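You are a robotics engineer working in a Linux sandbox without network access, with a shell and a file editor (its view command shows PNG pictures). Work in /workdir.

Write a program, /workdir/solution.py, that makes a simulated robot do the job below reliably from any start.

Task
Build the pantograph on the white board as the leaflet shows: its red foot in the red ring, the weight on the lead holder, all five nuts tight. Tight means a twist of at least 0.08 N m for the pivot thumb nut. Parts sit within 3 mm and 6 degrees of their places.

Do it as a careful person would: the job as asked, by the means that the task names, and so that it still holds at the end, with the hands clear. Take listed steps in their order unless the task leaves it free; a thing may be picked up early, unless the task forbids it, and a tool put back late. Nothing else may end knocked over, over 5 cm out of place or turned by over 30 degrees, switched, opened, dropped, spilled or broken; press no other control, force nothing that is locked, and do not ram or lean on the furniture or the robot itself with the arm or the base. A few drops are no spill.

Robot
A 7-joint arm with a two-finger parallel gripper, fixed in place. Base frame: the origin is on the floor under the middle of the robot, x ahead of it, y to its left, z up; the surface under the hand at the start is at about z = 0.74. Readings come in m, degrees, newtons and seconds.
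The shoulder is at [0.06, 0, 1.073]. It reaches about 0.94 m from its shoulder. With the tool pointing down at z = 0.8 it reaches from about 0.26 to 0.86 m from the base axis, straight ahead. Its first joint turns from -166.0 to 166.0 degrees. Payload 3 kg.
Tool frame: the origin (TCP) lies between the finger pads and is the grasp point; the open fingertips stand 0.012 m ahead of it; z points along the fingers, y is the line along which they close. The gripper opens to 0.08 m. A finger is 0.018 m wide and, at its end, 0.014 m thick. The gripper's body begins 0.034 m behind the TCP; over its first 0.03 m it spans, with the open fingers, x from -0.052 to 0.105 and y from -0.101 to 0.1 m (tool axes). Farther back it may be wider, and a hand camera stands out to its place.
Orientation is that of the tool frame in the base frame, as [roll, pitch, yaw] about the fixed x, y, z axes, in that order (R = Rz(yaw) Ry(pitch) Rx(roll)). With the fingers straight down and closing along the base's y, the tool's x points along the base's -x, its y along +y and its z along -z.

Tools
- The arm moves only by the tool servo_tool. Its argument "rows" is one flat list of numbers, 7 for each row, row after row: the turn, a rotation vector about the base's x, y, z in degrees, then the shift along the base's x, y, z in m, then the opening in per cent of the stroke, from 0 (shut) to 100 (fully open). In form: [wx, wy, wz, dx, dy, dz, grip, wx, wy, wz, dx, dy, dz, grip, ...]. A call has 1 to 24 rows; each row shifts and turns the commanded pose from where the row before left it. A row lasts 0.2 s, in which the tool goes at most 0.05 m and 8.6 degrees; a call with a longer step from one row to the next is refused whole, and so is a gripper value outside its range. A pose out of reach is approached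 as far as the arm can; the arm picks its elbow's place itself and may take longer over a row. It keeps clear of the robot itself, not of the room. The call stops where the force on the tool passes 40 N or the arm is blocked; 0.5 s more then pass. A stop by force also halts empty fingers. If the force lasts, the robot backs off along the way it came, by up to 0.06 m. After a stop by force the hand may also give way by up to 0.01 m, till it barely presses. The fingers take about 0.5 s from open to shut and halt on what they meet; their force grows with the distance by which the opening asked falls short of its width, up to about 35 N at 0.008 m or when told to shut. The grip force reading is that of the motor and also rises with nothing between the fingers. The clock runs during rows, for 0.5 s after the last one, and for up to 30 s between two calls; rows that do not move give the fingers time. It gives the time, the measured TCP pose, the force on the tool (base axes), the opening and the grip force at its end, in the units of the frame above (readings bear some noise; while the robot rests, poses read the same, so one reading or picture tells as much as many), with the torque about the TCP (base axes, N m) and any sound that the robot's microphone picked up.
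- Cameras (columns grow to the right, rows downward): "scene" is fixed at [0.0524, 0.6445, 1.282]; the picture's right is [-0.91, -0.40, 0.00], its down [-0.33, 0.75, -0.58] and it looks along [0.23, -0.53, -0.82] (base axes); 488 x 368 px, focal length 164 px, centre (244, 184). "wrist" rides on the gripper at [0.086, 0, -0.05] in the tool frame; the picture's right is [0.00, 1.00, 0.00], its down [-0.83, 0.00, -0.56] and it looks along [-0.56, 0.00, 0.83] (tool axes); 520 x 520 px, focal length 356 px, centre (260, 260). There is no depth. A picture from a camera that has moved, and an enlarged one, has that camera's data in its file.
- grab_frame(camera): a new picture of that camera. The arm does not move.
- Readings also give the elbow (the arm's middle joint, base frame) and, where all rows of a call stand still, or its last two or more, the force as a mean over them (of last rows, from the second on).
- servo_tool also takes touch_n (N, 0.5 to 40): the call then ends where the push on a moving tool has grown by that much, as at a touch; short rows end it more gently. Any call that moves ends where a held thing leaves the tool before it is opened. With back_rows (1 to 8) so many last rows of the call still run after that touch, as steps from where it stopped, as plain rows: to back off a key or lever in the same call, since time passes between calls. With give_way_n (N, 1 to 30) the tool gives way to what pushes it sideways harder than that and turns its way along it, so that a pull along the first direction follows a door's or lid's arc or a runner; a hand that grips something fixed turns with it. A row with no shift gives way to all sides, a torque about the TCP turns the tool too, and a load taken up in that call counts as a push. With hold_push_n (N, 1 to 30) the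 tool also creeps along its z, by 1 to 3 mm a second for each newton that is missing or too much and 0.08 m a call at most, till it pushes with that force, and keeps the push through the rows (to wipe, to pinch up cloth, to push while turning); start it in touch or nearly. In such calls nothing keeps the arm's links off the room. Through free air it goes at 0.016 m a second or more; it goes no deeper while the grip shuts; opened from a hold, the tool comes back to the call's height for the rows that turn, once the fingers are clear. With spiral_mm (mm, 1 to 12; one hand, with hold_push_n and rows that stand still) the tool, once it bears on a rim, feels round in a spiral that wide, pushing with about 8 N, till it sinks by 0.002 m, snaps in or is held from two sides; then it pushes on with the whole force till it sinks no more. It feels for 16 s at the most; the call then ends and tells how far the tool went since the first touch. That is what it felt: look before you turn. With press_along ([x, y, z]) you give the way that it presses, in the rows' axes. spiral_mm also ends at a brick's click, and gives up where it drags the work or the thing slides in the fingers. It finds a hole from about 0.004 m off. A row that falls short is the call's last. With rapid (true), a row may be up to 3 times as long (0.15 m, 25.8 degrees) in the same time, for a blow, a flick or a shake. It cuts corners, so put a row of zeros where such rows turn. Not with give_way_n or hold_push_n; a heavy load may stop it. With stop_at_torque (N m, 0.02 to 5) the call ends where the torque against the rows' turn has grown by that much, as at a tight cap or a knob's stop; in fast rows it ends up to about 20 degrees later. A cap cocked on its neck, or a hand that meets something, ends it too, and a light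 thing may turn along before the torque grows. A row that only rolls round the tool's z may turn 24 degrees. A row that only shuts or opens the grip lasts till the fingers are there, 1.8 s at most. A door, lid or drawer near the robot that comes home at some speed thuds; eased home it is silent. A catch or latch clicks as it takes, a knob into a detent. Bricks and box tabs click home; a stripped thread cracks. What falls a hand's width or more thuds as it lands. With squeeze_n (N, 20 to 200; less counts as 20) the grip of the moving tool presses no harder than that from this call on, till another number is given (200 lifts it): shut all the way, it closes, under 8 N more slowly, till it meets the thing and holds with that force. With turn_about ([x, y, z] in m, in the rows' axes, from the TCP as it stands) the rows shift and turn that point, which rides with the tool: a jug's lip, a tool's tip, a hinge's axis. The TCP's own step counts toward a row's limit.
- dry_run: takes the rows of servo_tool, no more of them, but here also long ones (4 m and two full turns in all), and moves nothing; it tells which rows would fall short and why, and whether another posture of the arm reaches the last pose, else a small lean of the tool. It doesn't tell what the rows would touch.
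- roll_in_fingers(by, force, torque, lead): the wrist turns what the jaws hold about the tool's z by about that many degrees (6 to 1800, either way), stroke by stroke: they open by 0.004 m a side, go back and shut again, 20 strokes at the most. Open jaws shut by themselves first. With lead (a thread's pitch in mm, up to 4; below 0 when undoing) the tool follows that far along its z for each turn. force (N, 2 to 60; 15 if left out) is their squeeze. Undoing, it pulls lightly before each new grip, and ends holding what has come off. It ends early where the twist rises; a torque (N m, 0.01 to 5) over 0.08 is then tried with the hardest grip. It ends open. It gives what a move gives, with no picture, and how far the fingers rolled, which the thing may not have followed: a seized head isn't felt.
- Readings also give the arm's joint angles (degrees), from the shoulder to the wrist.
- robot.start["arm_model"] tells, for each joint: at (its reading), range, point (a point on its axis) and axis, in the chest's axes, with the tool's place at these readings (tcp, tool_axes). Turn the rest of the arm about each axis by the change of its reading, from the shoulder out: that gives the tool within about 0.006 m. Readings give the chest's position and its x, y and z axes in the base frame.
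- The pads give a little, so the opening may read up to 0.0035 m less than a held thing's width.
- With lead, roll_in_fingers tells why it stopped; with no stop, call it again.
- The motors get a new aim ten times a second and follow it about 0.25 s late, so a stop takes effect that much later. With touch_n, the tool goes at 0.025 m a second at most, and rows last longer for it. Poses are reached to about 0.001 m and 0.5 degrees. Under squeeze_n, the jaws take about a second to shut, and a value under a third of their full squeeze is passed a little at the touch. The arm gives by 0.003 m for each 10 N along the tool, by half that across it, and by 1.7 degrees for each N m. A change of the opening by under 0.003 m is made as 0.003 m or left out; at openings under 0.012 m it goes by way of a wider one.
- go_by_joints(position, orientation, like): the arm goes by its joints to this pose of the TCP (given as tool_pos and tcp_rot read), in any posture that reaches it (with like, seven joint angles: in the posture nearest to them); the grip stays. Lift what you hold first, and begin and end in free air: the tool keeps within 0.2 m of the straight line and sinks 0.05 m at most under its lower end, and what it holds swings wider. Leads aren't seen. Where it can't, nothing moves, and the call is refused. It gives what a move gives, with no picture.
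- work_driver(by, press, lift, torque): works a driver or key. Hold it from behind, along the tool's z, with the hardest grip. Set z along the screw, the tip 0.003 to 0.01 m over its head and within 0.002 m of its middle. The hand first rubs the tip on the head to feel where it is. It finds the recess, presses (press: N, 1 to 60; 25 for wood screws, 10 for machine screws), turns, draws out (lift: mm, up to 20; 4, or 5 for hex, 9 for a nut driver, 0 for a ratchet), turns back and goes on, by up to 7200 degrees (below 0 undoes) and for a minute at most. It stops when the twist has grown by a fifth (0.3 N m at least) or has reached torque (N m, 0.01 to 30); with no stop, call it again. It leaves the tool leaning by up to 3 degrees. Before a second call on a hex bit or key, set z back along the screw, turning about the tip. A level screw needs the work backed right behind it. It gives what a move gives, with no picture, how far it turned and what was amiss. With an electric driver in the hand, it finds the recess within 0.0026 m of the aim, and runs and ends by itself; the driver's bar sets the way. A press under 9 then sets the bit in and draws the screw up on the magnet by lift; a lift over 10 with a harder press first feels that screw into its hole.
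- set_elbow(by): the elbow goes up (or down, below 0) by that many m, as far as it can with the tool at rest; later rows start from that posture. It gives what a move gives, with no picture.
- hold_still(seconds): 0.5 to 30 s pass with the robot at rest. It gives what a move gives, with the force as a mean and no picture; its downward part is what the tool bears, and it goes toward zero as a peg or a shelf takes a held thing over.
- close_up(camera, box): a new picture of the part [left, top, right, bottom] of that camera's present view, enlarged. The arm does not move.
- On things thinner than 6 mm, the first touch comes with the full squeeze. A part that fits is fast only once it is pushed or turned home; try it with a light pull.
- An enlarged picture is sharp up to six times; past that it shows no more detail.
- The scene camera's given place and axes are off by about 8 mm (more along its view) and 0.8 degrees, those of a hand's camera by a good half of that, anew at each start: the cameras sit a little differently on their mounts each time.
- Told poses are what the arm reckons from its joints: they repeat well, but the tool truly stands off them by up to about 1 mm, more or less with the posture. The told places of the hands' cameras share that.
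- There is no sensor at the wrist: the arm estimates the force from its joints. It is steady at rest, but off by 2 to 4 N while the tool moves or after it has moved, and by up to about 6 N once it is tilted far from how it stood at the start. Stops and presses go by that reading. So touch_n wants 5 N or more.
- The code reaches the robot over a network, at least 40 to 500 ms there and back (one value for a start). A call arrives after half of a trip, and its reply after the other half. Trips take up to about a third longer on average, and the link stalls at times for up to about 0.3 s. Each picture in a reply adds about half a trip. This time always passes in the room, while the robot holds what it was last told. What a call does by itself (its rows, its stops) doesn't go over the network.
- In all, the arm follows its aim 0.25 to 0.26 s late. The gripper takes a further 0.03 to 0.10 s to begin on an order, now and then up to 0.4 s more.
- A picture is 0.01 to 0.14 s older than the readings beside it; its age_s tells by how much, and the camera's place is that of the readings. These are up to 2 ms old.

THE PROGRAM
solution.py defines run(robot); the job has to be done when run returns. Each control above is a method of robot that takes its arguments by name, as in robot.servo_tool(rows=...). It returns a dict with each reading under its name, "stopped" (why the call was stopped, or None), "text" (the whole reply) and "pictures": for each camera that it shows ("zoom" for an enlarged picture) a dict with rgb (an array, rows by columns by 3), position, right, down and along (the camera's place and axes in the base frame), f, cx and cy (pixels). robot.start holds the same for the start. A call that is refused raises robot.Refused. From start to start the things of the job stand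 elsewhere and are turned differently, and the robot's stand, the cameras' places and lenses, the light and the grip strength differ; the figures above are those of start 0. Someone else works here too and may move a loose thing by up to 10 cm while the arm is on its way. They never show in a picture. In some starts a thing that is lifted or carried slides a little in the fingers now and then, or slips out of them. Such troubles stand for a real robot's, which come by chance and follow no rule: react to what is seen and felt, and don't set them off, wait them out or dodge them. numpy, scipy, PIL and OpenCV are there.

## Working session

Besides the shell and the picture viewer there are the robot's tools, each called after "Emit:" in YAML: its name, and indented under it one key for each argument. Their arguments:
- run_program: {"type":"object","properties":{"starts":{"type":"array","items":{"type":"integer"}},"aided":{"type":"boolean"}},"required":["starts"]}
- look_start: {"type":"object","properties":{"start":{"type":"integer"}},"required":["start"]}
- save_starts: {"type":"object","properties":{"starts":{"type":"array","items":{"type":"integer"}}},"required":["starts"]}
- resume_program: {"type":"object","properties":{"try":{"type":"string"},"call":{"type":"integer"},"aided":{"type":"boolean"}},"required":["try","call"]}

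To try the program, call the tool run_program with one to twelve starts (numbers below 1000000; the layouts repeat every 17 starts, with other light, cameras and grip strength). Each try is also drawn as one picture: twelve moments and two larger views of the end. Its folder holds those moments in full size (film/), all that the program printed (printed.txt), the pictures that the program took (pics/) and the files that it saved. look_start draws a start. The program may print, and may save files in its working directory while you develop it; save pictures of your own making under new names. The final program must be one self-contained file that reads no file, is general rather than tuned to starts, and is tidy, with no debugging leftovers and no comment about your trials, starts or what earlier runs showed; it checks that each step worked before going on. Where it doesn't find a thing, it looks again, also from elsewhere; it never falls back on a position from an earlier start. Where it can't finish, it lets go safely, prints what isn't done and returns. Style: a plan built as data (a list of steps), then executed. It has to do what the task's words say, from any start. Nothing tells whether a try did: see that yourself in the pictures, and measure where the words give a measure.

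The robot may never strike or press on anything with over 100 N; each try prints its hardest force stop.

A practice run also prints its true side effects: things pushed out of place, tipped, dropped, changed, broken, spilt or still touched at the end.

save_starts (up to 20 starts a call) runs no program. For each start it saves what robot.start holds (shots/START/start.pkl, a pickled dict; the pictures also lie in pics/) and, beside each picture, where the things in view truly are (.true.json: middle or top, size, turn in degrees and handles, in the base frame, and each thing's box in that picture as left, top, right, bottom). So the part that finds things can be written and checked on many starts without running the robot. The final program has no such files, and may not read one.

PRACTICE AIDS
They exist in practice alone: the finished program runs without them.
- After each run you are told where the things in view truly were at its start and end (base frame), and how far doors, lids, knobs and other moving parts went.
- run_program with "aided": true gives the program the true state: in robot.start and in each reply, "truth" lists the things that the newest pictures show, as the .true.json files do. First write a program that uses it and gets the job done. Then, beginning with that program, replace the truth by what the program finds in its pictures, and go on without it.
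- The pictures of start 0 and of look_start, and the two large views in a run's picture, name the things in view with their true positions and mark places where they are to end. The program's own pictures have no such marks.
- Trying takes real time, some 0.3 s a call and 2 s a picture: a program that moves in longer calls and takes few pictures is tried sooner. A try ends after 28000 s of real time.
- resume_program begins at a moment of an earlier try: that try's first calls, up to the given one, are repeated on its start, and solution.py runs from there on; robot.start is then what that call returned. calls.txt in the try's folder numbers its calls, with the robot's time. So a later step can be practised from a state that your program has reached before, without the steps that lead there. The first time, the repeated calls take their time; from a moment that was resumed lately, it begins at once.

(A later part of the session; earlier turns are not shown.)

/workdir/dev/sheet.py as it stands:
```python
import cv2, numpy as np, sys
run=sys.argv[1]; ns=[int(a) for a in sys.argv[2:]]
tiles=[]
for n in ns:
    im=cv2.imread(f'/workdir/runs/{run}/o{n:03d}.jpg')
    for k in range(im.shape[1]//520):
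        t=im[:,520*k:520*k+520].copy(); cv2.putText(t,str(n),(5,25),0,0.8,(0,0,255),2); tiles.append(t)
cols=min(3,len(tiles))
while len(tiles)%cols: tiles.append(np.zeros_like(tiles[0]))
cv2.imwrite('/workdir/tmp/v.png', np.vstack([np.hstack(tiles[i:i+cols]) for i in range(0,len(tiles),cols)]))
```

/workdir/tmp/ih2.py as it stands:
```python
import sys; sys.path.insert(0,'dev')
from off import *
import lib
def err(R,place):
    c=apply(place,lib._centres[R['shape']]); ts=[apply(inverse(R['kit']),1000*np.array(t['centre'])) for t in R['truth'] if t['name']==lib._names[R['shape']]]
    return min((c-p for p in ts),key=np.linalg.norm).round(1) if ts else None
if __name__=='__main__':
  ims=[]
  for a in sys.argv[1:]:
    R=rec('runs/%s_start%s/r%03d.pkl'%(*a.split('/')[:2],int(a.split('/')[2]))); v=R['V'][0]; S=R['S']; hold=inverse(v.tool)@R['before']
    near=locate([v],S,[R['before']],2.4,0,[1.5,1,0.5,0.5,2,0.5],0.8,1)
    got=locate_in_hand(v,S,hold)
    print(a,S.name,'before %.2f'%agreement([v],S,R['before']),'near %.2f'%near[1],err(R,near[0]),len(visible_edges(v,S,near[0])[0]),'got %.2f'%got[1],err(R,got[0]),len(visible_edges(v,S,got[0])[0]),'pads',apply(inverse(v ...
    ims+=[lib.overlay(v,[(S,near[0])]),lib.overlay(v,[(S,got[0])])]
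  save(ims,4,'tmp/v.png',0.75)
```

```bash
cd /workdir && for s in 51 54 58 61 63 66 67 68 70 79; do echo "== $s"; grep -E '^(aside|STEP (bars|every|lead|weight))' runs/029_start$s/trace.txt | cut -c1-100; done
```

```text
== 51
STEP bars straight on their outline
aside [5.02 5.59 1.27 1.33]
aside [0.91 1.65 0.72 0.75]
aside [0.44 0.52 0.98 0.88]
STEP lead holder in the sleeve
STEP weight on the lead holder
STEP everything in its place
aside [2.33 2.61 1.62 1.14]
aside [1.63 2.45 1.29 1.51]
== 54
STEP bars straight on their outline
aside [4.54 5.4  2.07 1.19]
aside [0.57 0.98 0.69 0.5 ]
STEP lead holder in the sleeve
STEP weight on the lead holder
STEP everything in its place
aside [0.56 0.35 0.56 0.44]
== 58
aside [1.51 1.29]
aside [0.57 1.69]
aside [5.   6.27 2.18 0.16]
aside [0.9  1.22 2.45 0.31]
aside [0.61 1.29 0.63 0.28]
STEP bars straight on their outline
aside [2.69 3.05 1.21 1.03]
aside [1.06 2.28 0.94 0.77]
aside [1.09 2.16 0.99 0.67]
aside [1.06 1.43 1.07 0.63]
STEP lead holder in the sleeve
STEP lead holder in the sleeve
STEP lead holder in the sleeve
aside [1.22 1.73 1.08 0.64]
aside [0.55 0.83 1.35 0.79]
STEP weight on the lead holder
STEP weight on the lead holder
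STEP everything in its place
aside [0.63 0.52 1.37 0.8 ]
== 61
STEP bars straight on their outline
aside [4.09 5.23 1.63 1.17]
aside [0.74 1.12 1.17 0.76]
STEP lead holder in the sleeve
STEP weight on the lead holder
STEP everything in its place
aside [3.11 3.26 2.45 1.56]
aside [1.46 0.87 2.09 0.4 ]
== 63
aside [2.27 0.08]
aside [1.45 0.75]
STEP bars straight on their outline
aside [4.45 5.71 1.58 1.11]
aside [1.58 2.39 0.98 1.18]
aside [1.34 0.41 0.55 1.24]
STEP lead holder in the sleeve
STEP weight on the lead holder
STEP weight on the lead holder
STEP weight on the lead holder
STEP weight on the lead holder
aside [1.   0.22 0.49 0.94]
STEP everything in its place
aside [0.93 0.24 0.48 0.77]
== 66
STEP bars straight on their outline
aside [4.19 5.39 2.15 1.08]
aside [0.79 1.63 0.6  0.92]
aside [0.96 0.58 0.59 0.81]
STEP lead holder in the sleeve
STEP lead holder in the sleeve
STEP weight on the lead holder
STEP weight on the lead holder
STEP everything in its place
aside [0.8  0.32 0.9  0.92]
== 67
STEP bars straight on their outline
aside [4.63 5.68 1.85 1.48]
aside [1.41 1.84 1.   1.02]
aside [1.15 1.65 0.91 0.78]
STEP lead holder in the sleeve
STEP weight on the lead holder
STEP weight on the lead holder
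STEP weight on the lead holder
STEP everything in its place
aside [3.32 3.5  1.43 0.88]
aside [0.74 1.8  1.72 0.51]
== 68
STEP bars straight on their outline
aside [4.52 4.84 1.38 1.34]
aside [1.16 0.58 0.61 0.66]
STEP lead holder in the sleeve
STEP weight on the lead holder
STEP everything in its place
aside [0.54 0.77 0.71 0.68]
== 70
STEP bars straight on their outline
aside [3.44 3.82 1.72 1.58]
aside [0.81 1.21 1.18 1.09]
STEP lead holder in the sleeve
STEP weight on the lead holder
STEP everything in its place
aside [0.78 0.99 1.15 0.88]
== 79
STEP bars straight on their outline
aside [4.33 5.39 1.73 1.44]
aside [0.59 1.3  0.32 0.57]
STEP lead holder in the sleeve
STEP weight on the lead holder
STEP everything in its place
aside [0.64 0.21 0.32 0.83]
```

```bash
cd /workdir && awk '/STEP bars straight/{f=1} f' runs/029_start61/trace.txt | cut -c1-190 | head -120
```

```text
STEP bars straight on their outline
   # 908 1600.1 servo_tool {'rows': 1} [  0.7 -75.6  88.3] h-119.2 l0.3 F [-1.8, 0.0, -0.9] T [0.12, -0.49, -0.08] w 0.08 0.1 q -5 31 -154 
   # 909 1602.1 servo_tool {'rows': 6} [ -6.2 -28.7 231.2] h-104.3 l29.9 F [-1.4, 0.7, -2.7] T [0.11, -0.34, -0.07] w 0.08 0.1 q -5 37 -188 
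   # 910 1603.2 set_elbow {'by': 0.2} [ -6.2 -28.9 231.1] h-104.5 l29.9 F [-1.7, 1.0, -2.4] T [0.06, -0.38, -0.07] w 0.08 0.1 q -5 38 -187 out of reach, approached as far as the arm can: row
registered [-0.04  0.06 -0.  ]
173 review long pale bar fit 0.82 at [-155.3  -74.8    8. ] yaw 48.70 tilt 0.1 d [-0.05 -1.86 -0.06] [-0.07  0.03 -1.07] ERR [ 0.3 -0.4 -1.4] yaw 0.60 tilt 0
174 review short pale bar fit 0.74 at [  1.  -75.1   8. ] yaw 47.66 tilt 0.2 d [ 0.48 -3.04  0.16] [-0.18 -0.15 -2.11] ERR [ 1.   0.6 -1.2] yaw 0.56 tilt 0
175 review long dark bar fit 0.81 at [  3.9 106.1  19. ] yaw -50.45 tilt 0.3 d [4.12 0.21 0.53] [ 0.02 -0.25 -0.68] ERR [0.4 1.  0.2] yaw 0.44 tilt 0
176 review short dark bar fit 0.82 at [-75.9  16.6  19. ] yaw -50.20 tilt 0.2 d [ 1.04  0.72 -0.25] [-0.03  0.23 -0.43] ERR [-0.1  0.6 -0.6] yaw 0.69 tilt 0
177 review nut fit 0.00 at [-162.3  -79.9   15. ] yaw 0.00 tilt 0.4 d [-7.25 -4.95 -0.  ] [0.4  0.16 0.  ] ERR [-6.8 -5.  -0.8] tilt 0 turn 57.0
178 review nut fit 0.90 at [-75.9  16.   26. ] yaw -0.28 tilt 0.5 d [ 1.59 -0.67 -0.03] [ 0.49 -0.18 -0.28] ERR [ 0.5  0.2 -0.8] tilt 0 turn -117.0
179 review nut fit 0.93 at [  3.6 106.2  26. ] yaw -0.13 tilt 0.3 d [ 3.62 -2.06 -0.  ] [ 0.19 -0.16 -0.13] ERR [ 0.3  0.5 -0.8] tilt 0 turn -107.0
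180 review nut fit 0.94 at [81.8 13.4 26. ] yaw 0.00 tilt 0.6 d [ 4.31 -3.3  -0.  ] [ 0.6   0.06 -0.  ] ERR [ 0.5  0.8 -0.8] tilt 0 turn -102.0
181 review nut fit 0.95 at [  0.7 -75.5  26. ] yaw -0.00 tilt 0.3 d [ 0.67 -0.5   0.04] [ 0.34  0.01 -0.  ] ERR [ 0.5  0.5 -0.8] tilt 0 turn 128.0
aside [4.09 5.23 1.63 1.17]
   # 917 1609.0 servo_tool {'rows': 1} [ -6.  -29.1 231.2] h-104.3 l29.9 F [-2.2, 0.1, -2.6] T [0.04, -0.36, -0.07] w 0.0419 0.0 q -5 38 -187 
   # 918 1614.7 servo_tool {'rows': 24} [ -5.8  75.3 115.5] h-268.8 l6.2 F [-1.7, -0.5, -0.7] T [0.26, -0.11, 0.0] w 0.0419 0.0 q 8 29 1 
   # 919 1616.7 servo_tool {'rows': 6} [ -6.2 100.7  86.5] h49.6 l0.2 F [-2.0, -0.3, 1.0] T [0.0, 0.01, 0.02] w 0.0419 0.1 q 14 22 41 
182 before grasp long pale bar fit 0.90 at [-154.9  -75.1    8. ] yaw 48.82 tilt 0.1 d [ 0.   -0.23  0.03] [ 0.   -0.01  0.12] ERR [ 0.4 -0.5 -1.4] yaw 0.72 tilt 0
   # 921 1618.7 servo_tool {'rows': 3} [-39.3  62.8  41.1] h49.9 l0.2 F [-1.2, 0.1, 0.4] T [0.26, -0.23, -0.01] w 0.0419 0.1 q 16 20 45 
   # 922 1619.7 servo_tool {'rows': 1} [-39.2  63.3  30. ] h49.6 l0.0 F [-1.3, -0.6, 0.8] T [0.26, -0.33, -0.13] w 0.0419 0.0 q 16 19 45 
   # 923 1620.7 servo_tool {'rows': 1} [-39.1  63.   30.2] h49.5 l0.0 F [-1.3, -0.3, 0.9] T [0.2, -0.32, -0.12] w 0.0419 0.1 q 16 19 46 
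   # 924 1622.5 servo_tool {'rows': 5, 'touch_n': 8} [-38.5  62.6  16.3] h49.5 l0.0 F [-1.2, -1.9, 1.3] T [0.29, -0.24, 0.07] w 0.0419 0.0 q 17 18 46 
   # 925 1624.0 servo_tool {'rows': 1} [-38.5  62.6  16.5] h49.5 l0.0 F [-1.2, -1.9, 1.4] T [0.3, -0.23, 0.09] w 0.0381 0.1 q 17 18 46 
   # 926 1625.5 servo_tool {'rows': 1} [-38.5  62.6  16.5] h49.5 l0.0 F [-1.1, -2.0, 1.4] T [0.32, -0.22, 0.07] w 0.0339 0.0 q 17 18 46 
   # 927 1627.0 servo_tool {'rows': 1} [-38.5  62.6  16.5] h49.5 l0.0 F [-1.2, -1.9, 1.3] T [0.29, -0.22, 0.09] w 0.0301 0.1 q 17 18 46 
   # 928 1628.5 servo_tool {'rows': 1} [-38.3  62.6  16.5] h49.5 l0.0 F [-1.1, -2.3, 1.6] T [0.3, -0.2, 0.09] w 0.0261 0.5 q 17 18 46 
   # 929 1630.0 servo_tool {'rows': 1} [-38.3  62.6  16.6] h49.9 l0.0 F [-1.1, -2.3, 1.5] T [0.3, -0.23, 0.08] w 0.0222 0.3 q 17 19 45 
   # 930 1631.2 servo_tool {'rows': 1} [-38.3  62.6  16.6] h49.9 l0.0 F [-1.0, -2.1, 1.4] T [0.32, -0.21, 0.08] w 0.0422 0.1 q 17 19 45 
   # 931 1633.0 servo_tool {'rows': 5} [-38.4  62.   61. ] h49.9 l0.0 F [-1.3, 0.7, -0.8] T [0.07, -0.27, 0.02] w 0.0422 0.1 q 15 21 44 
   # 932 1634.2 servo_tool {'rows': 1} [-38.4  62.   60.9] h49.9 l0.0 F [-1.3, 0.6, -0.6] T [0.08, -0.26, 0.02] w 0.08 0.0 q 15 21 44 
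   # 933 1636.8 servo_tool {'rows': 8} [  5.8  28.3 231.6] h75.7 l30.2 F [0.1, -0.7, 0.6] T [0.31, 0.03, -0.04] w 0.08 0.2 q 8 30 10 
   # 934 1638.1 set_elbow {'by': 0.2} [  5.6  28.3 231.4] h75.6 l30.2 F [0.1, -0.5, 1.3] T [0.36, -0.01, -0.1] w 0.08 0.0 q 16 20 7 out of reach, approached as far as the arm can: row 1
registered [-0.15 -0.28  0.  ]
183 review long pale bar fit 0.78 at [-154.9  -74.4    8. ] yaw 49.53 tilt 0.1 d [ 0.53 -0.23 -0.07] [-0.06  0.03 -0.24] ERR [-0.   0.2 -1.4] yaw 0.37 tilt 0
184 review short pale bar fit 0.90 at [  0.6 -75.5   8. ] yaw 49.59 tilt 0.2 d [ 0.01 -0.95  0.15] [-0.18 -0.14 -0.18] ERR [ 0.3 -0.1 -1.2] yaw 0.43 tilt 0
185 review long dark bar fit 0.83 at [  1.  108.7  19. ] yaw -50.30 tilt 0.2 d [ 0.24 -0.06  0.49] [ 0.02 -0.25 -0.53] ERR [0.4 0.6 0.2] yaw -0.46 tilt 0
186 review short dark bar fit 0.91 at [-76.3  16.3  19. ] yaw -50.14 tilt 0.2 d [ 1.04  0.37 -0.24] [-0.03  0.23 -0.37] ERR [ 0.2 -0.5 -0.6] yaw -0.30 tilt 0
187 review nut fit 0.84 at [-155.4  -75.1   14.9] yaw -1.22 tilt 0.4 d [-0.35 -0.15 -0.1 ] [ 0.41  0.12 -1.22] ERR [-0.2 -0.4 -0.9] tilt 0 turn 57.0
188 review nut fit 0.93 at [-77.1  16.8  25.9] yaw -3.38 tilt 0.5 d [ 0.35  0.17 -0.06] [ 0.49 -0.23 -3.38] ERR [-0.2  0.1 -0.9] tilt 0 turn -116.0
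189 review nut fit 0.89 at [  1.  108.3  26. ] yaw 0.05 tilt 0.2 d [0.96 0.01 0.05] [ 0.15 -0.15  0.05] ERR [ 0.4  0.9 -0.8] tilt 0 turn -106.0
190 review nut fit 0.93 at [78.6 16.3 26. ] yaw 0.00 tilt 0.6 d [ 1.11 -0.42 -0.01] [ 0.55  0.11 -0.  ] ERR [ 0.   0.5 -0.8] tilt 0 turn -100.0
191 review nut fit 0.92 at [  0.5 -75.1  26. ] yaw -0.00 tilt 0.3 d [ 0.52 -0.17  0.  ] [ 0.34  0.01 -0.  ] ERR [ 0.2  0.6 -0.8] tilt 0 turn 130.0
aside [0.74 1.12 1.17 0.76]
STEP lead holder in the sleeve
   # 941 1643.3 servo_tool {'rows': 1} [  5.8  28.1 230.9] h75.6 l30.3 F [-0.1, -0.2, 1.2] T [0.35, -0.04, -0.07] w 0.08 0.0 q 16 20 7 
   # 942 1646.3 servo_tool {'rows': 11} [-283.6  126.1  158.1] h20.3 l30.2 F [-1.1, -2.6, -1.0] T [0.23, 0.01, -0.16] w 0.08 0.3 q 34 22 67 
   # 944 1650.8 servo_tool {'rows': 15} [-315.4  102.5  130.8] h-254.7 l0.4 F [-0.4, -1.2, 0.8] T [0.39, -0.17, 0.03] w 0.08 0.0 q 39 25 12 
192 inspect lead holder fit 0.76 at [-315.2  110.1   -9.9] yaw 0.00 tilt 0.2 ERR [ 0.4 -0.1 -0.8] tilt 0
   # 946 1654.2 servo_tool {'rows': 1} [-314.7  102.   129.6] h-255.1 l0.3 F [-0.4, -1.3, 0.9] T [0.41, -0.18, 0.06] w 0.025 0.1 q 39 25 12 
   # 947 1655.8 servo_tool {'rows': 2} [-340.1  153.5  113.9] h-240.0 l0.1 F [-1.8, -0.8, -0.2] T [0.28, -0.31, 0.0] w 0.025 0.1 q 42 26 -2 
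193 before grasp lead holder fit 0.86 at [-315.   109.6   -9.7] yaw -0.00 tilt 0.2 d [ 0.18 -0.47  0.27] [-0.05 -0.01 -0.  ] ERR [ 0.5 -0.6 -0.5] tilt 0
   # 949 1657.6 servo_tool {'rows': 2} [-315.   109.3   93.8] h-239.9 l0.3 F [-1.5, -0.8, -0.1] T [0.25, -0.11, 0.07] w 0.025 0.1 q 38 26 -2 
   # 950 1658.6 servo_tool {'rows': 1} [-315.2  109.6   84.6] h-239.9 l0.1 F [-2.2, -2.4, 0.0] T [0.32, -0.32, 0.15] w 0.025 0.0 q 38 26 -1 
   # 951 1660.0 servo_tool {'rows': 3} [-315.2  109.8   58.7] h-239.9 l0.1 F [-2.0, -1.2, 0.0] T [0.22, -0.34, 0.13] w 0.025 0.0 q 39 24 -1 
   # 952 1661.8 servo_tool {'rows': 5, 'touch_n': 8} [-314.8  108.9   43.9] h-239.9 l0.1 F [-1.6, -0.4, -0.6] T [0.1, -0.3, 0.11] w 0.025 0.1 q 39 24 0 
   # 953 1663.1 servo_tool {'rows': 1, 'squeeze_n': 200} [-315.7  109.6   44.7] h-240.3 l0.1 F [-1.3, -0.5, -0.8] T [0.16, -0.22, 0.03] w 0.011 31.3 q 40 24 0 
   # 954 1665.5 servo_tool {'rows': 8} [-315.3  109.2   89.3] h-240.3 l0.1 F [-1.9, 0.3, 0.5] T [0.1, -0.41, -0.13] w 0.011 31.0 q 38 25 -1 
194 in hand lead holder fit 0.88 at [-315.2  109.    35.1] yaw 119.72 tilt 0.8 d [ 0.32 -0.28  0.53] [ 0.71  0.35 -0.  ] ERR [-0.   0.1  0.3] tilt 1
   # 956 1670.1 servo_tool {'rows': 16} [140.  -27.4 142. ] h-254.9 l0.6 F [-2.4, -0.9, -1.2] T [0.39, -0.18, 0.11] w 0.011 31.3 q -2 19 -36 
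   # 958 1671.8 servo_tool {'rows': 2} [153.  -75.  118.9] h-254.9 l0.7 F [-0.8, -1.0, 0.2] T [0.15, -0.2, -0.06] w 0.011 30.8 q -5 18 -39 
195 seat sleeve fit 0.95 at [155.  -76.5   0.6] yaw 0.00 tilt 0.0 d [ 0.   -1.51  0.59] [ 0.01 -0.03  0.  ]
   # 960 1673.8 servo_tool {'rows': 1} [153.9 -77.3 101.8] h-254.9 l0.9 F [-2.9, -0.9, -0.4] T [0.32, -0.36, -0.02] w 0.011 31.0 q -4 17 -38 
196 in hand lead holder fit 0.84 at [154.2 -74.3  48.6] yaw 105.07 tilt 0.6 d [ 2.27  0.04 -0.24] [-0.11 -0.63  0.  ] ERR [-0.5  2.  -0.2] tilt 0
   # 962 1675.8 servo_tool {'rows': 1} [154.5 -77.9  94.2] h-254.9 l0.9 F [-1.8, -1.2, -0.4] T [0.53, -0.37, 0.2] w 0.011 31.5 q -4 16 -38 
   # 963 1676.8 servo_tool {'rows': 1} [155.5 -79.3  94. ] h-254.9 l0.9 F [-1.7, -1.4, -0.2] T [0.48, -0.31, 0.13] w 0.011 31.4 q -4 16 -38 
   # 964 1677.8 servo_tool {'rows': 1} [155.4 -79.2  94.1] h-254.9 l0.9 F [-1.7, -1.3, -0.3] T [0.49, -0.34, 0.14] w 0.011 31.5 q -4 16 -38 
hover miss [-0.67 -0.06 39.97] [-0.02  0.06  0.07]
   # 965 1681.6 servo_tool {'rows': 13, 'touch_n': 6} [155.4 -78.4  55.6] h-254.9 l0.9 F [-1.6, -2.4, 1.3] T [0.46, -0.28, -0.01] w 0.011 30.8 q -4 16 -35 stopped in row 13: the force on the
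lowered 1.47
   # 966 1682.8 servo_tool {'rows': 1} [155.4 -78.6  55.6] h-254.9 l0.8 F [-1.6, -2.7, 0.8] T [0.43, -0.26, -0.03] w 0.0202 0.0 q -4 16 -35 
   # 967 1684.6 servo_tool {'rows': 5} [155.4 -78.5 100.3] h-255.0 l0.8 F [-0.1, -0.3, 0.1] T [0.11, -0.05, -0.03] w 0.0202 0.1 q -6 18 -37 
   # 969 1686.4 servo_tool {'rows': 1} [154.7 -78.6  99.3] h-254.9 l0.8 F [-0.1, -0.4, 0.2] T [0.13, -0.06, -0.02] w 0.0798 0.0 q -6 18 -37 
   # 970 1689.6 servo_tool {'rows': 12} [143.8 -81.7 110.9] h-166.6 l0.2 F [-1.0, -1.5, 0.3] T [0.32, -0.08, 0.08] w 0.0798 0.1 q -22 35 -120 
   # 971 1691.0 set_elbow {'by': 0.2} [143.6 -81.6 111.2] h-166.9 l0.2 F [-0.9, -1.0, -1.0] T [0.17, -0.03, -0.13] w 0.0798 0.2 q -8 22 -126 out of reach, approached as far as the arm can: r
197 seated lead holder fit 0.74 at [154.8 -79.2   0.4] yaw 105.00 tilt 0.5 d [-2.79  0.6   0.45] [ 0.33 -0.32  0.  ] ERR [-0.1  0.9 -0.4] tilt 0
STEP weight on the lead holder
   # 973 1692.8 servo_tool {'rows': 1} [144.2 -81.9 111.3] h-166.9 l0.3 F [-1.0, -0.9, -1.0] T [0.18, -0.03, -0.13] w 0.0798 0.0 q -8 22 -126 
   # 974 1695.2 servo_tool {'rows': 8} [261.  104.9  93. ] h-168.5 l29.7 F [-2.8, -1.2, 2.9] T [0.38, -0.41, 0.1] w 0.0798 0.0 q 16 -1 -98 
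   # 976 1700.0 servo_tool {'rows': 17} [297.1 106.4  69.3] h-258.5 l10.5 F [-0.8, 0.7, -0.6] T [0.22, -0.05, -0.03] w 0.0798 0.0 q 5 7 -49 
198 inspect weight fit 0.71 at [297.8 116.  -10. ] yaw -0.00 tilt 0.0 ERR [-0.4 -0.  -0.8] tilt 0
   # 978 1702.7 servo_tool {'rows': 1} [297.3 106.6  70.6] h-258.2 l10.5 F [-0.3, 0.2, -0.8] T [0.28, -0.04, -0.02] w 0.041 0.1 q 5 7 -49 
   # 979 1704.0 servo_tool {'rows': 2} [297.8 149.8  83.7] h90.0 l12.1 F [-1.6, -0.5, -0.6] T [0.26, -0.26, -0.2] w 0.041 0.0 q 10 4 -35 
199 before grasp weight fit 0.91 at [298.  115.8  -9.8] yaw -0.00 tilt 0.1 d [ 0.16 -0.16  0.16] [ 0.07 -0.   -0.  ] ERR [-0.2 -0.2 -0.7] tilt 0
   # 981 1706.2 servo_tool {'rows': 3} [297.4 115.1  29.8] h-269.9 l12.0 F [-2.4, -0.7, -1.8] T [0.25, -0.42, 0.01] w 0.041 0.2 q 7 5 -38 
   # 982 1707.2 servo_tool {'rows': 1} [297.6 115.4  18.9] h-269.9 l12.0 F [-2.6, -1.8, 0.3] T [0.26, -0.15, -0.07] w 0.041 0.1 q 7 5 -38 
   # 983 1709.0 servo_tool {'rows': 5, 'touch_n': 8} [297.6 115.1   4.9] h-269.9 l12.0 F [-0.9, -0.9, 0.1] T [0.23, -0.04, 0.12] w 0.041 0.0 q 7 5 -38 
   # 984 1710.2 servo_tool {'rows': 1, 'squeeze_n': 200} [297.6 115.1   4.9] h-269.9 l12.0 F [-0.9, -0.9, 0.0] T [0.24, -0.03, 0.11] w 0.027 31.0 q 7 5 -38 
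   # 985 1711.7 servo_tool {'rows': 3} [297.2 114.8  22.5] h-269.9 l11.9 F [-1.5, -0.1, -2.1] T [0.17, -0.13, -0.1] w 0.027 31.1 q 7 5 -38 
200 in hand weight fit 0.95 at [298.  115.4   8.3] yaw 89.98 tilt 0.2 d [-0.49 -0.35 -0.36] [-0.01 -0.09 -0.  ] ERR [-0.3 -0.6 -0.5] tilt 0
   # 987 1715.0 servo_tool {'rows': 9} [146.2 -41.4 155.8] h-255.0 l12.2 F [-1.6, -0.8, -0.9] T [0.25, -0.38, -0.03] w 0.027 30.8 q 1 14 -54 
   # 989 1716.8 servo_tool {'rows': 2} [157.1 -83.5 123.3] h-255.0 l11.8 F [-1.3, -0.6, -0.8] T [0.32, -0.22, -0.01] w 0.027 30.8 q -2 14 -60 
201 seat lead holder's top fit 0.80 at [155.4 -79.2   0.3] yaw -0.00 tilt 0.1 d [ 0.38 -4.32  0.28] [ 0.08 -0.   -0.  ]
   # 991 1718.5 servo_tool {'rows': 1} [155.  -79.5 107.6] h-255.0 l11.9 F [-1.5, -1.2, -0.6] T [0.29, -0.21, 0.04] w 0.027 30.7 q -2 14 -60 
202 in hand weight fit 0.91 at [155.  -79.   92.7] yaw 104.96 tilt 0.3 d [ 0.26  0.07 -0.12] [ 0.09 -0.1   0.  ] ERR [-0.2 -0.1 -0.1] tilt 0
   # 993 1720.0 servo_tool {'rows': 1} [154.9 -79.4  97.8] h-255.0 l11.9 F [-0.7, -0.6, -0.3] T [0.31, -0.11, 0.11] w 0.027 31.1 q -2 14 -60 
hover miss [ 0.47  0.16 25.  ] [-0.23 -0.13 -0.04]
   # 994 1722.6 servo_tool {'rows': 9, 'touch_n': 6} [154.7 -79.3  74.1] h-255.0 l11.9 F [-1.9, -0.7, 0.1] T [0.29, -0.23, 0.05] w 0.027 31.4 q -1 13 -60 
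lowered 1.0
   # 995 1724.1 servo_tool {'rows': 1} [155.5 -80.2  74.4] h-255.0 l11.8 F [-2.2, -0.4, 0.3] T [0.1, -0.24, 0.03] w 0.0362 0.1 q -2 14 -60 
   # 996 1726.0 servo_tool {'rows': 5} [155.2 -80.1 118.4] h-255.1 l11.8 F [-1.7, -0.8, -0.1] T [0.28, -0.37, -0.08] w 0.0362 0.1 q -2 14 -60 
203 seated weight fit 0.96 at [155.2 -78.5  58.4] yaw 105.01 tilt 1.1 d [ 0.99 -0.09  0.91] [0.22 1.05 0.  ] ERR [ 0.7 -0.2 -0.4] tilt 1
STEP everything in its place
   # 998 1727.7 servo_tool {'rows': 1} [155.5 -79.8 119.6] h-254.9 l11.9 F [-2.0, -1.0, -0.2] T [0.33, -0.45, -0.08] w 0.0798 0.1 q -2 14 -60 
   # 999 1730.3 servo_tool {'rows': 8} [-16.2  24.1 231.9] h-239.1 l30.1 F [-1.8, -2.8, 1.5] T [0.57, -0.18, 0.14] w 0.0798 0.2 q 27 14 -28 
registered [-0.29 -0.31 -0.  ]
204 review long pale bar fit 0.78 at [-155.   -74.3    8. ] yaw 48.93 tilt 0.1 d [ 0.52 -1.34 -0.07] [-0.07  0.03 -0.85] ERR [-0.2 -0.2 -1.4] yaw -0.19 tilt 0
205 review short pale bar fit 0.92 at [  0.1 -76.2   8. ] yaw 48.64 tilt 0.2 d [-0.87 -2.08  0.15] [-0.18 -0.15 -1.14] ERR [-0.3 -1.1 -1.2] yaw 0.52 tilt 0
206 review long dark bar fit 0.84 at [  3.9 106.4  19. ] yaw -50.78 tilt 0.3 d [ 3.9  -0.33  0.54] [ 0.02 -0.25 -1.01] ERR [ 0.1 -0.5  0.2] yaw 0.10 tilt 0
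207 review short dark bar fit 0.89 at [-75.5  16.6  19. ] yaw -50.49 tilt 0.2 d [ 1.32  0.81 -0.24] [-0.04  0.23 -0.72] ERR [ 0.4 -0.8 -0.6] yaw 0.39 tilt 0
208 review nut fit 0.86 at [-155.4  -75.    14.9] yaw -1.20 tilt 0.4 d [-0.36 -0.08 -0.07] [ 0.41  0.05 -1.2 ] ERR [-0.4 -0.7 -0.9] tilt 0 turn 57.0
209 review nut fit 0.84 at [-76.   16.3  25.9] yaw -3.50 tilt 0.6 d [ 1.47 -0.37 -0.11] [ 0.51 -0.29 -3.49] ERR [-0.1 -0.1 -0.9] tilt 0 turn -116.0
210 review nut fit 0.88 at [  3.2 107.   25.9] yaw 0.41 tilt 0.2 d [ 3.17 -1.28 -0.09] [ 0.07 -0.16  0.41] ERR [ 0.1 -0.  -0.9] tilt 0 turn -106.0
211 review nut fit 0.95 at [80.2 14.5 25.9] yaw -0.04 tilt 0.5 d [ 2.67 -2.22 -0.05] [ 0.53  0.15 -0.04] ERR [-0.1 -0.1 -0.9] tilt 0 turn -101.0
212 review nut fit 0.96 at [  0.4 -75.4  26. ] yaw -0.00 tilt 0.4 d [ 0.38 -0.47  0.02] [ 0.36 -0.03 -0.  ] ERR [-0.2 -0.  -0.8] tilt 0 turn 129.0
213 review lead holder fit 0.67 at [153.1 -76.7   0. ] yaw 105.00 tilt 0.5 d [-1.53 -1.85  0.03] [  0.53   0.07 105.  ] ERR [-2.1  1.8 -0.8] tilt 1
214 review weight fit 0.90 at [155.8 -78.1  57.5] yaw 105.01 tilt 1.1 d [ 0.82 -3.01 -0.  ] [ -0.78   0.98 105.  ] ERR [ 1.1 -0.  -1.3] tilt 1
aside [3.11 3.26 2.45 1.56]
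   # 1008 1736.8 servo_tool {'rows': 1} [-15.6  24.2 231.2] h-239.2 l29.9 F [-1.7, -2.9, 1.6] T [0.57, -0.17, 0.14] w 0.0419 0.1 q 27 14 -28 
   # 1009 1740.2 servo_tool {'rows': 13} [ -7.  101.6  85.2] h49.7 l0.1 F [-2.2, -0.4, 0.7] T [0.26, -0.29, 0.35] w 0.0419 0.0 q 30 5 32 
```

```bash
cd /workdir && python3 dev/sheet.py 029_start61 194 196 195 197 && grep -h 'in hand lead holder' runs/029_start*/trace.txt | cut -c1-170
```

```text
194 in hand lead holder fit 0.82 at [-316.9  111.    35.3] yaw 125.29 tilt 1.8 d [ 1.2  -0.1   0.32] [-0.51 -1.09 -0.  ] ERR [-1.6  0.2 -0.2] tilt 0
196 in hand lead holder fit 0.87 at [155.2 -75.3  49.5] yaw 104.94 tilt 0.3 d [ 0.98 -0.05  0.49] [-0.12 -0.43 -0.  ] ERR [-0.6  2.   1. ] tilt 2
205 in hand lead holder fit 0.81 at [-314.7  108.6   35. ] yaw 134.87 tilt 0.2 d [0.15 0.16 0.04] [ 0.22  0.81 -0.  ] ERR [-0.8 -0.1  0.7] tilt 0
207 in hand lead holder fit 0.83 at [154.5 -76.5  48.6] yaw 119.86 tilt 0.5 d [-0.27  0.02 -0.04] [-0.01  0.68  0.  ] ERR [-0.6 -0.1  1.2] tilt 1
290 in hand lead holder fit 0.89 at [-316.3  110.1   36.5] yaw 119.70 tilt 0.4 d [0.79 0.03 0.97] [ 0.05 -0.37  0.  ] ERR [-0.2  0.9  1.2] tilt 0
294 in hand lead holder fit 0.75 at [-35.2  37.6  51.6] yaw -4.35 tilt 91.6 d [ 2.43 -0.16 -1.23] [-0.14 -1.53 -0.  ] ERR [ 1.5 -0.2  0.2] tilt 90
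297 in hand lead holder fit 0.77 at [419.3 -84.8  38.5] yaw 56.68 tilt 86.8 d [ 0.84  0.02 -0.04] [-0.11  2.94  0.  ] ERR [ 0.2 -1.3 -0.5] tilt 90
321 in hand lead holder fit 0.81 at [419.1 -83.4  41.1] yaw -103.83 tilt 90.1 d [1.51 0.05 0.01] [ 0.27  0.45 -0.  ] ERR [-0.4 -1.2 -0.1] tilt 90
323 in hand lead holder fit 0.82 at [154.8 -75.6  48.7] yaw 44.72 tilt 0.2 d [-0.01  0.01  0.1 ] [ 0.09  0.07 -0.  ] ERR [ 0.7 -0.8  1.4] tilt 0
191 in hand lead holder fit 0.86 at [-316.4  112.8   35.5] yaw 104.90 tilt 2.0 d [ 3.15 -0.16  1.63] [-0.64 -2.53 -0.01] ERR [-0.2  2.7  1.2] tilt 1
194 in hand lead holder fit 0.88 at [-315.2  109.    35.1] yaw 119.72 tilt 0.8 d [ 0.32 -0.28  0.53] [ 0.71  0.35 -0.  ] ERR [-0.   0.1  0.3] tilt 1
196 in hand lead holder fit 0.84 at [154.2 -74.3  48.6] yaw 105.07 tilt 0.6 d [ 2.27  0.04 -0.24] [-0.11 -0.63  0.  ] ERR [-0.5  2.  -0.2] tilt 0
226 in hand lead holder fit 0.84 at [-313.5  111.8   35.8] yaw 119.96 tilt 0.8 d [-0.55 -0.44 -0.44] [-0.65  0.11  0.  ] ERR [ 0.7 -0.7  0.3] tilt 1
228 in hand lead holder fit 0.86 at [156.8 -76.1  48.2] yaw 120.00 tilt 0.2 d [-0.15  0.02  0.04] [ 0.14  0.03 -0.  ] ERR [ 0.8 -0.3  0.8] tilt 0
205 in hand lead holder fit 0.89 at [-315.4  109.4   35.4] yaw 105.14 tilt 0.4 d [-0.16  0.    0.89] [-0.02 -0.07 -0.  ] ERR [-0.9  0.8  2.1] tilt 0
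209 in hand lead holder fit 0.74 at [-169.3   64.3   51.2] yaw -8.09 tilt 90.6 d [ 2.56 -0.02 -0.32] [-0.11 -0.04 -0.  ] ERR [-0.6  0.6  0.4] tilt 90
211 in hand lead holder fit 0.82 at [154.1 -76.6  49.4] yaw 30.03 tilt 1.2 d [-0.06  0.09  0.41] [ 0.13  1.34 -0.  ] ERR [-0.4  0.5  1. ] tilt 0
191 in hand lead holder fit 0.81 at [-317.2  110.9   36. ] yaw 119.52 tilt 1.9 d [ 1.24 -0.02  0.34] [ 0.42 -2.13  0.01] ERR [0.7 0.8 0.8] tilt 0
193 in hand lead holder fit 0.86 at [155.3 -80.7  49.5] yaw 105.00 tilt 1.9 d [-1.22  0.08  0.02] [ 0.07  1.96 -0.  ] ERR [ 0.7 -1.5  1.3] tilt 2
182 in hand lead holder fit 0.81 at [-314.8  109.8   35.5] yaw 119.95 tilt 0.3 d [-0.04  0.03 -0.75] [-0.76 -0.03 -0.  ] ERR [0.3 0.1 1.3] tilt 1
184 in hand lead holder fit 0.83 at [155.9 -76.3  49.3] yaw 134.95 tilt 0.7 d [-0.13 -0.14 -0.11] [-0.22  0.69  0.  ] ERR [ 0.2 -0.7  1.2] tilt 0
175 in hand lead holder fit 0.77 at [-317.6  110.8   35.9] yaw 120.10 tilt 1.3 d [1.83 0.33 1.11] [ 0.64 -1.86  0.01] ERR [-1.7  2.   1.1] tilt 0
177 in hand lead holder fit 0.85 at [157.5 -79.6  49.7] yaw 134.96 tilt 1.9 d [-1.59 -0.1   0.14] [-0.22  1.91  0.  ] ERR [-0.1 -0.   1.9] tilt 1
194 in hand lead holder fit 0.88 at [-314.8  109.    36.7] yaw 120.07 tilt 0.7 d [-0.18  0.11  0.64] [ 0.68 -0.39  0.  ] ERR [ 0.  -0.4  0.8] tilt 1
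196 in hand lead holder fit 0.82 at [154.9 -76.6  49. ] yaw 104.92 tilt 0.4 d [-0.22  0.03 -0.04] [ 0.02  0.54 -0.  ] ERR [-0.3 -1.   1. ] tilt 0
```

View /workdir/tmp/v.png

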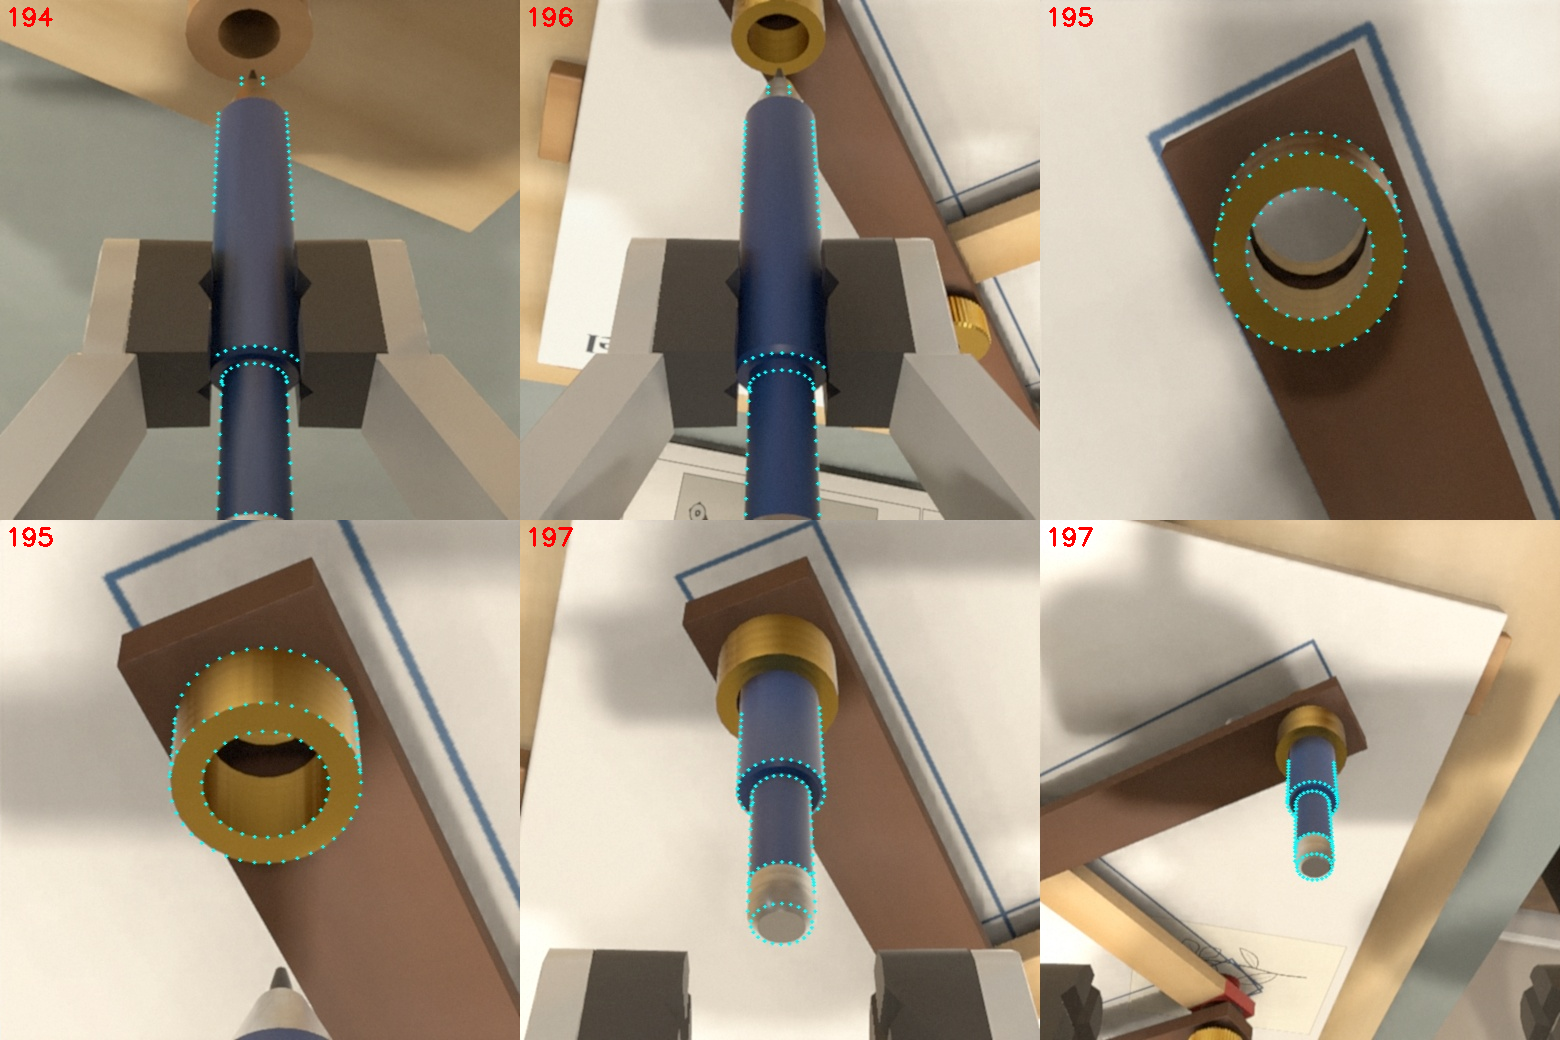

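```bash
cd /workdir && cat dev/off.py && cat tmp/p3.py && grep -h 'lead holder fit' runs/029_start60/trace.txt | cut -c1-170 | head -60
```

```text
import sys; sys.path.insert(0,'/workdir/dev')
from lib import *
def mkview(d):
    v=View(dict(rgb=d['rgb'],f=d['f'],cx=d['c'][0]+.5,cy=d['c'][1]+.5,position=[0,0,0],right=[1,0,0],down=[0,1,0],along=[0,0,1]),d['camera'],d['tool']); v.opening=d['opening']; return v
def load(n):
    D=pickle.load(open(f'/workdir/data/s{n}.pkl','rb'))
    D['survey']=[mkview(d) for d in D['views'] if d['tag']=='survey']
    D['nut']=[mkview(d) for d in D['views'] if d['tag']=='nut']
    for t in D['truth']:
        t['p']=apply(inverse(D['kit']),1000*np.array(t['centre'])); t['a']=wrap(t.get('yaw',0)-bearing(D['kit'][:3,0]))
    return D
def save(ims,cols,name='/workdir/tmp/a.png',scale=1):
    h=max(i.shape[0] for i in ims);w=max(i.shape[1] for i in ims);rows=(len(ims)+cols-1)//cols
    M=np.zeros((rows*h,cols*w,3),np.uint8)
    for k,i in enumerate(ims):
        if i.ndim==2: i=np.dstack([i]*3)
        M[k//cols*h:k//cols*h+i.shape[0],k%cols*w:k%cols*w+i.shape[1]]=np.clip(i,0,255)
    if scale!=1: M=cv2.resize(M,None,fx=scale,fy=scale,interpolation=cv2.INTER_AREA)
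    cv2.imwrite(name,M[...,::-1])
SH={s.name:s for s in list(globals().values()) if isinstance(s,Shape)}
def rec(path):
    R=pickle.load(open(path,'rb')); V=[]
    for d in R['views']:
        d=dict(d); d['rgb']=cv2.imdecode(d['rgb'],1); v=mkview(d); v.blockers=[(SH[a],b) for a,b in d['blockers']]; V.append(v)
    R['V']=V; R['S']=SH[R['shape']]
    return R
import sys,glob,time; sys.path.insert(0,'tmp')
from ih2 import *
np.set_printoptions(suppress=True, precision=1, linewidth=200)
for a in sys.argv[1:]:
    R=rec('runs/%s_start%s/r%03d.pkl'%(*a.split('/')[:2],int(a.split('/')[2]))); V=R['V']; S=R['S']
    b=Bench(); b.tone=R['tone']; bl=V[0].blockers; V[0].blockers=[]; b.take_stock([V[0]],[s for s in STOCK if not s.slabs]); V[0].blockers=bl
    for p in b.loose(S):
        if np.linalg.norm((p.middle-apply(R['place'],S.middle))[:2])<40:
            pl,f=fit_round(V,S,p.place,R['tone']); print(a,'spot',p.middle,round(p.score,2),err(R,p.place),'->',err(R,pl),round(f,2),'tilt',round(angle_between(pl[:3,2],UP)))
189 inspect lead holder fit 0.63 at [-315.2  108.4  -10.9] yaw 0.00 tilt 0.8 ERR [ 0.5 -0.5 -0.2] tilt 0
190 before grasp lead holder fit 0.87 at [-315.5  108.4  -10.7] yaw -0.00 tilt 0.7 d [-0.29 -0.1   0.22] [ 0.04  0.02 -0.  ] ERR [ 0.2 -0.5 -0. ] tilt 0
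191 in hand lead holder fit 0.86 at [-316.4  112.8   35.5] yaw 104.90 tilt 2.0 d [ 3.15 -0.16  1.63] [-0.64 -2.53 -0.01] ERR [-0.2  2.7  1.2] tilt 1
192 find seated lead holder fit 0.11 at [156.  -79.1   2.6] yaw 0.00 tilt 0.1 ERR [ 105.3 -156.8   37.3] tilt 90
193 inspect lead holder fit 0.57 at [74.9 55.4 10.4] yaw 54.56 tilt 93.3 ERR [-6.5  3.2  2.8] tilt 90
194 before grasp lead holder fit 0.70 at [74.8 55.4 11.1] yaw 54.62 tilt 93.3 d [ 0.44 -0.54  0.05] [ 0.03 -0.04  0.  ] ERR [-6.7  3.1  3.5] tilt 90
195 inspect lead holder fit 0.58 at [98.7 56.6  6. ] yaw 51.52 tilt 89.7 ERR [ 5.3 -4.8  0.9] tilt 90
196 before grasp lead holder fit 0.42 at [99.2 57.9  2.5] yaw 51.52 tilt 89.7 d [-1.97  3.18  0.43] [ 0. -0.  0.] ERR [ 5.7 -3.5 -2.6] tilt 90
197 find seated lead holder fit 0.14 at [152.  -77.7   3.9] yaw -0.00 tilt 0.0 ERR [  90.  -163.8   38.6] tilt 90
198 inspect lead holder fit 0.52 at [ 31.8 110.7   5.1] yaw 51.48 tilt 89.7 ERR [ 1.3 -0.2 -0. ] tilt 90
199 before grasp lead holder fit 0.74 at [ 32.5 110.6   0.8] yaw 51.52 tilt 89.7 d [ 3.57 -2.31  0.6 ] [-0.03  0.03  0.  ] ERR [ 2.1 -0.2 -4.3] tilt 90
209 find seated lead holder fit 0.10 at [154.  -76.3  -0.8] yaw -0.00 tilt 0.1 ERR [  92.4 -163.1   33.9] tilt 90
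210 inspect lead holder fit 0.56 at [ 30.9 110.5   4.8] yaw 50.84 tilt 89.3 ERR [ 0.7 -1.1  0. ] tilt 90
211 before grasp lead holder fit 0.71 at [ 32.1 111.5   0.7] yaw 50.85 tilt 89.3 d [ 4.18 -1.35  0.27] [0. 0. 0.] ERR [ 1.9 -0.  -4.1] tilt 90
212 find seated lead holder fit 0.13 at [151.8 -76.4   1.8] yaw -0.00 tilt 0.0 ERR [  90.1 -163.1   36.5] tilt 90
213 inspect lead holder fit 0.56 at [ 30.  109.9   5.9] yaw 53.82 tilt 90.1 ERR [ 0.5 -0.6  0.5] tilt 90
214 before grasp lead holder fit 0.45 at [ 29.9 109.9   6.4] yaw 53.72 tilt 90.2 d [-0.5   0.16 -0.04] [ 0.14 -0.06 -0.  ] ERR [ 0.4 -0.7  1. ] tilt 90
215 inspect lead holder fit 0.56 at [98.2 57.8  5.9] yaw 48.59 tilt 89.9 ERR [ 5.1 -5.4  0.7] tilt 90
216 before grasp lead holder fit 0.33 at [98.2 57.7  6. ] yaw 48.66 tilt 89.9 d [ 0.03 -0.08 -0.08] [ 0.04 -0.04  0.  ] ERR [ 5.1 -5.5  0.7] tilt 90
217 find seated lead holder fit 0.14 at [152.1 -77.4   4.1] yaw -0.00 tilt 0.2 ERR [  89.2 -167.    38.8] tilt 90
218 inspect lead holder fit 0.54 at [ 32.5 113.4   5.1] yaw 51.76 tilt 89.8 ERR [ 1.  -0.8 -0.1] tilt 90
219 before grasp lead holder fit 0.72 at [ 33.3 113.3   0.8] yaw 51.77 tilt 89.8 d [ 3.65 -2.31  0.66] [-0.    0.01  0.  ] ERR [ 1.8 -0.9 -4.4] tilt 90
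220 find seated lead holder fit 0.13 at [152.  -76.5   2.7] yaw 0.00 tilt 0.1 ERR [  88.9 -166.1   37.4] tilt 90
221 inspect lead holder fit 0.55 at [ 31.2 111.8   5.9] yaw 54.11 tilt 90.3 ERR [ 0.3 -1.5  0.4] tilt 90
222 before grasp lead holder fit 0.52 at [ 31.1 111.4   6.8] yaw 54.01 tilt 90.4 d [-0.97  0.05  0.14] [ 0.16 -0.05  0.  ] ERR [ 0.2 -2.   1.2] tilt 90
223 inspect lead holder fit 0.57 at [ 33.8 115.2   6.2] yaw 52.58 tilt 90.5 ERR [ 0.8 -0.5  0.6] tilt 90
224 before grasp lead holder fit 0.73 at [ 34.4 115.4   1.7] yaw 52.68 tilt 90.5 d [ 3.87 -2.29  0.41] [-0.15  0.06  0.  ] ERR [ 1.5 -0.2 -3.9] tilt 90
225 inspect lead holder fit 0.52 at [95.3 67.5  5.8] yaw 48.61 tilt 89.6 ERR [-0.1  0.6  0.7] tilt 90
226 before grasp lead holder fit 0.28 at [94.4 66.7  7. ] yaw 48.70 tilt 89.6 d [ 0.08 -1.75  0.16] [ 0.04 -0.06 -0.  ] ERR [-1.  -0.2  1.9] tilt 90
236 find seated lead holder fit 0.09 at [154.2 -76.5   1.3] yaw 0.00 tilt 0.0 ERR [  88.8 -169.6   36. ] tilt 90
237 inspect lead holder fit 0.56 at [102.2  62.1   5.9] yaw 49.30 tilt 90.0 ERR [ 6.5 -4.9  0.7] tilt 90
238 before grasp lead holder fit 0.30 at [101.6  61.7   6.7] yaw 49.27 tilt 90.0 d [ 0.06 -1.07  0.16] [-0.01  0.02  0.  ] ERR [ 5.8 -5.4  1.4] tilt 90
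239 find seated lead holder fit 0.09 at [153.7 -78.4  -0.6] yaw -0.00 tilt 0.0 ERR [  88.2 -171.5   34.1] tilt 90
240 inspect lead holder fit 0.63 at [ 35.  116.1   5.1] yaw 51.79 tilt 89.8 ERR [ 1.1 -1.6 -0.1] tilt 90
241 before grasp lead holder fit 0.70 at [ 36.2 117.3   0.6] yaw 51.73 tilt 89.8 d [ 4.53 -1.5   0.17] [ 0.02 -0.03  0.  ] ERR [ 2.3 -0.5 -4.5] tilt 90
242 find seated lead holder fit 0.10 at [154.1 -78.9   3.5] yaw -0.00 tilt 0.0 ERR [  88.7 -172.    38.2] tilt 90
243 inspect lead holder fit 0.56 at [100.4  61.6   5.6] yaw 47.76 tilt 89.6 ERR [ 5.1 -4.8  0.5] tilt 90
244 before grasp lead holder fit 0.29 at [100.4  61.7   4.9] yaw 47.73 tilt 89.6 d [-0.4   0.56  0.04] [-0.01  0.02 -0.  ] ERR [ 5.2 -4.7 -0.1] tilt 90
```

```bash
cd /workdir && python3 dev/sheet.py 029_start60 198 199 243 196 240 226
```

```text
(no output)
```

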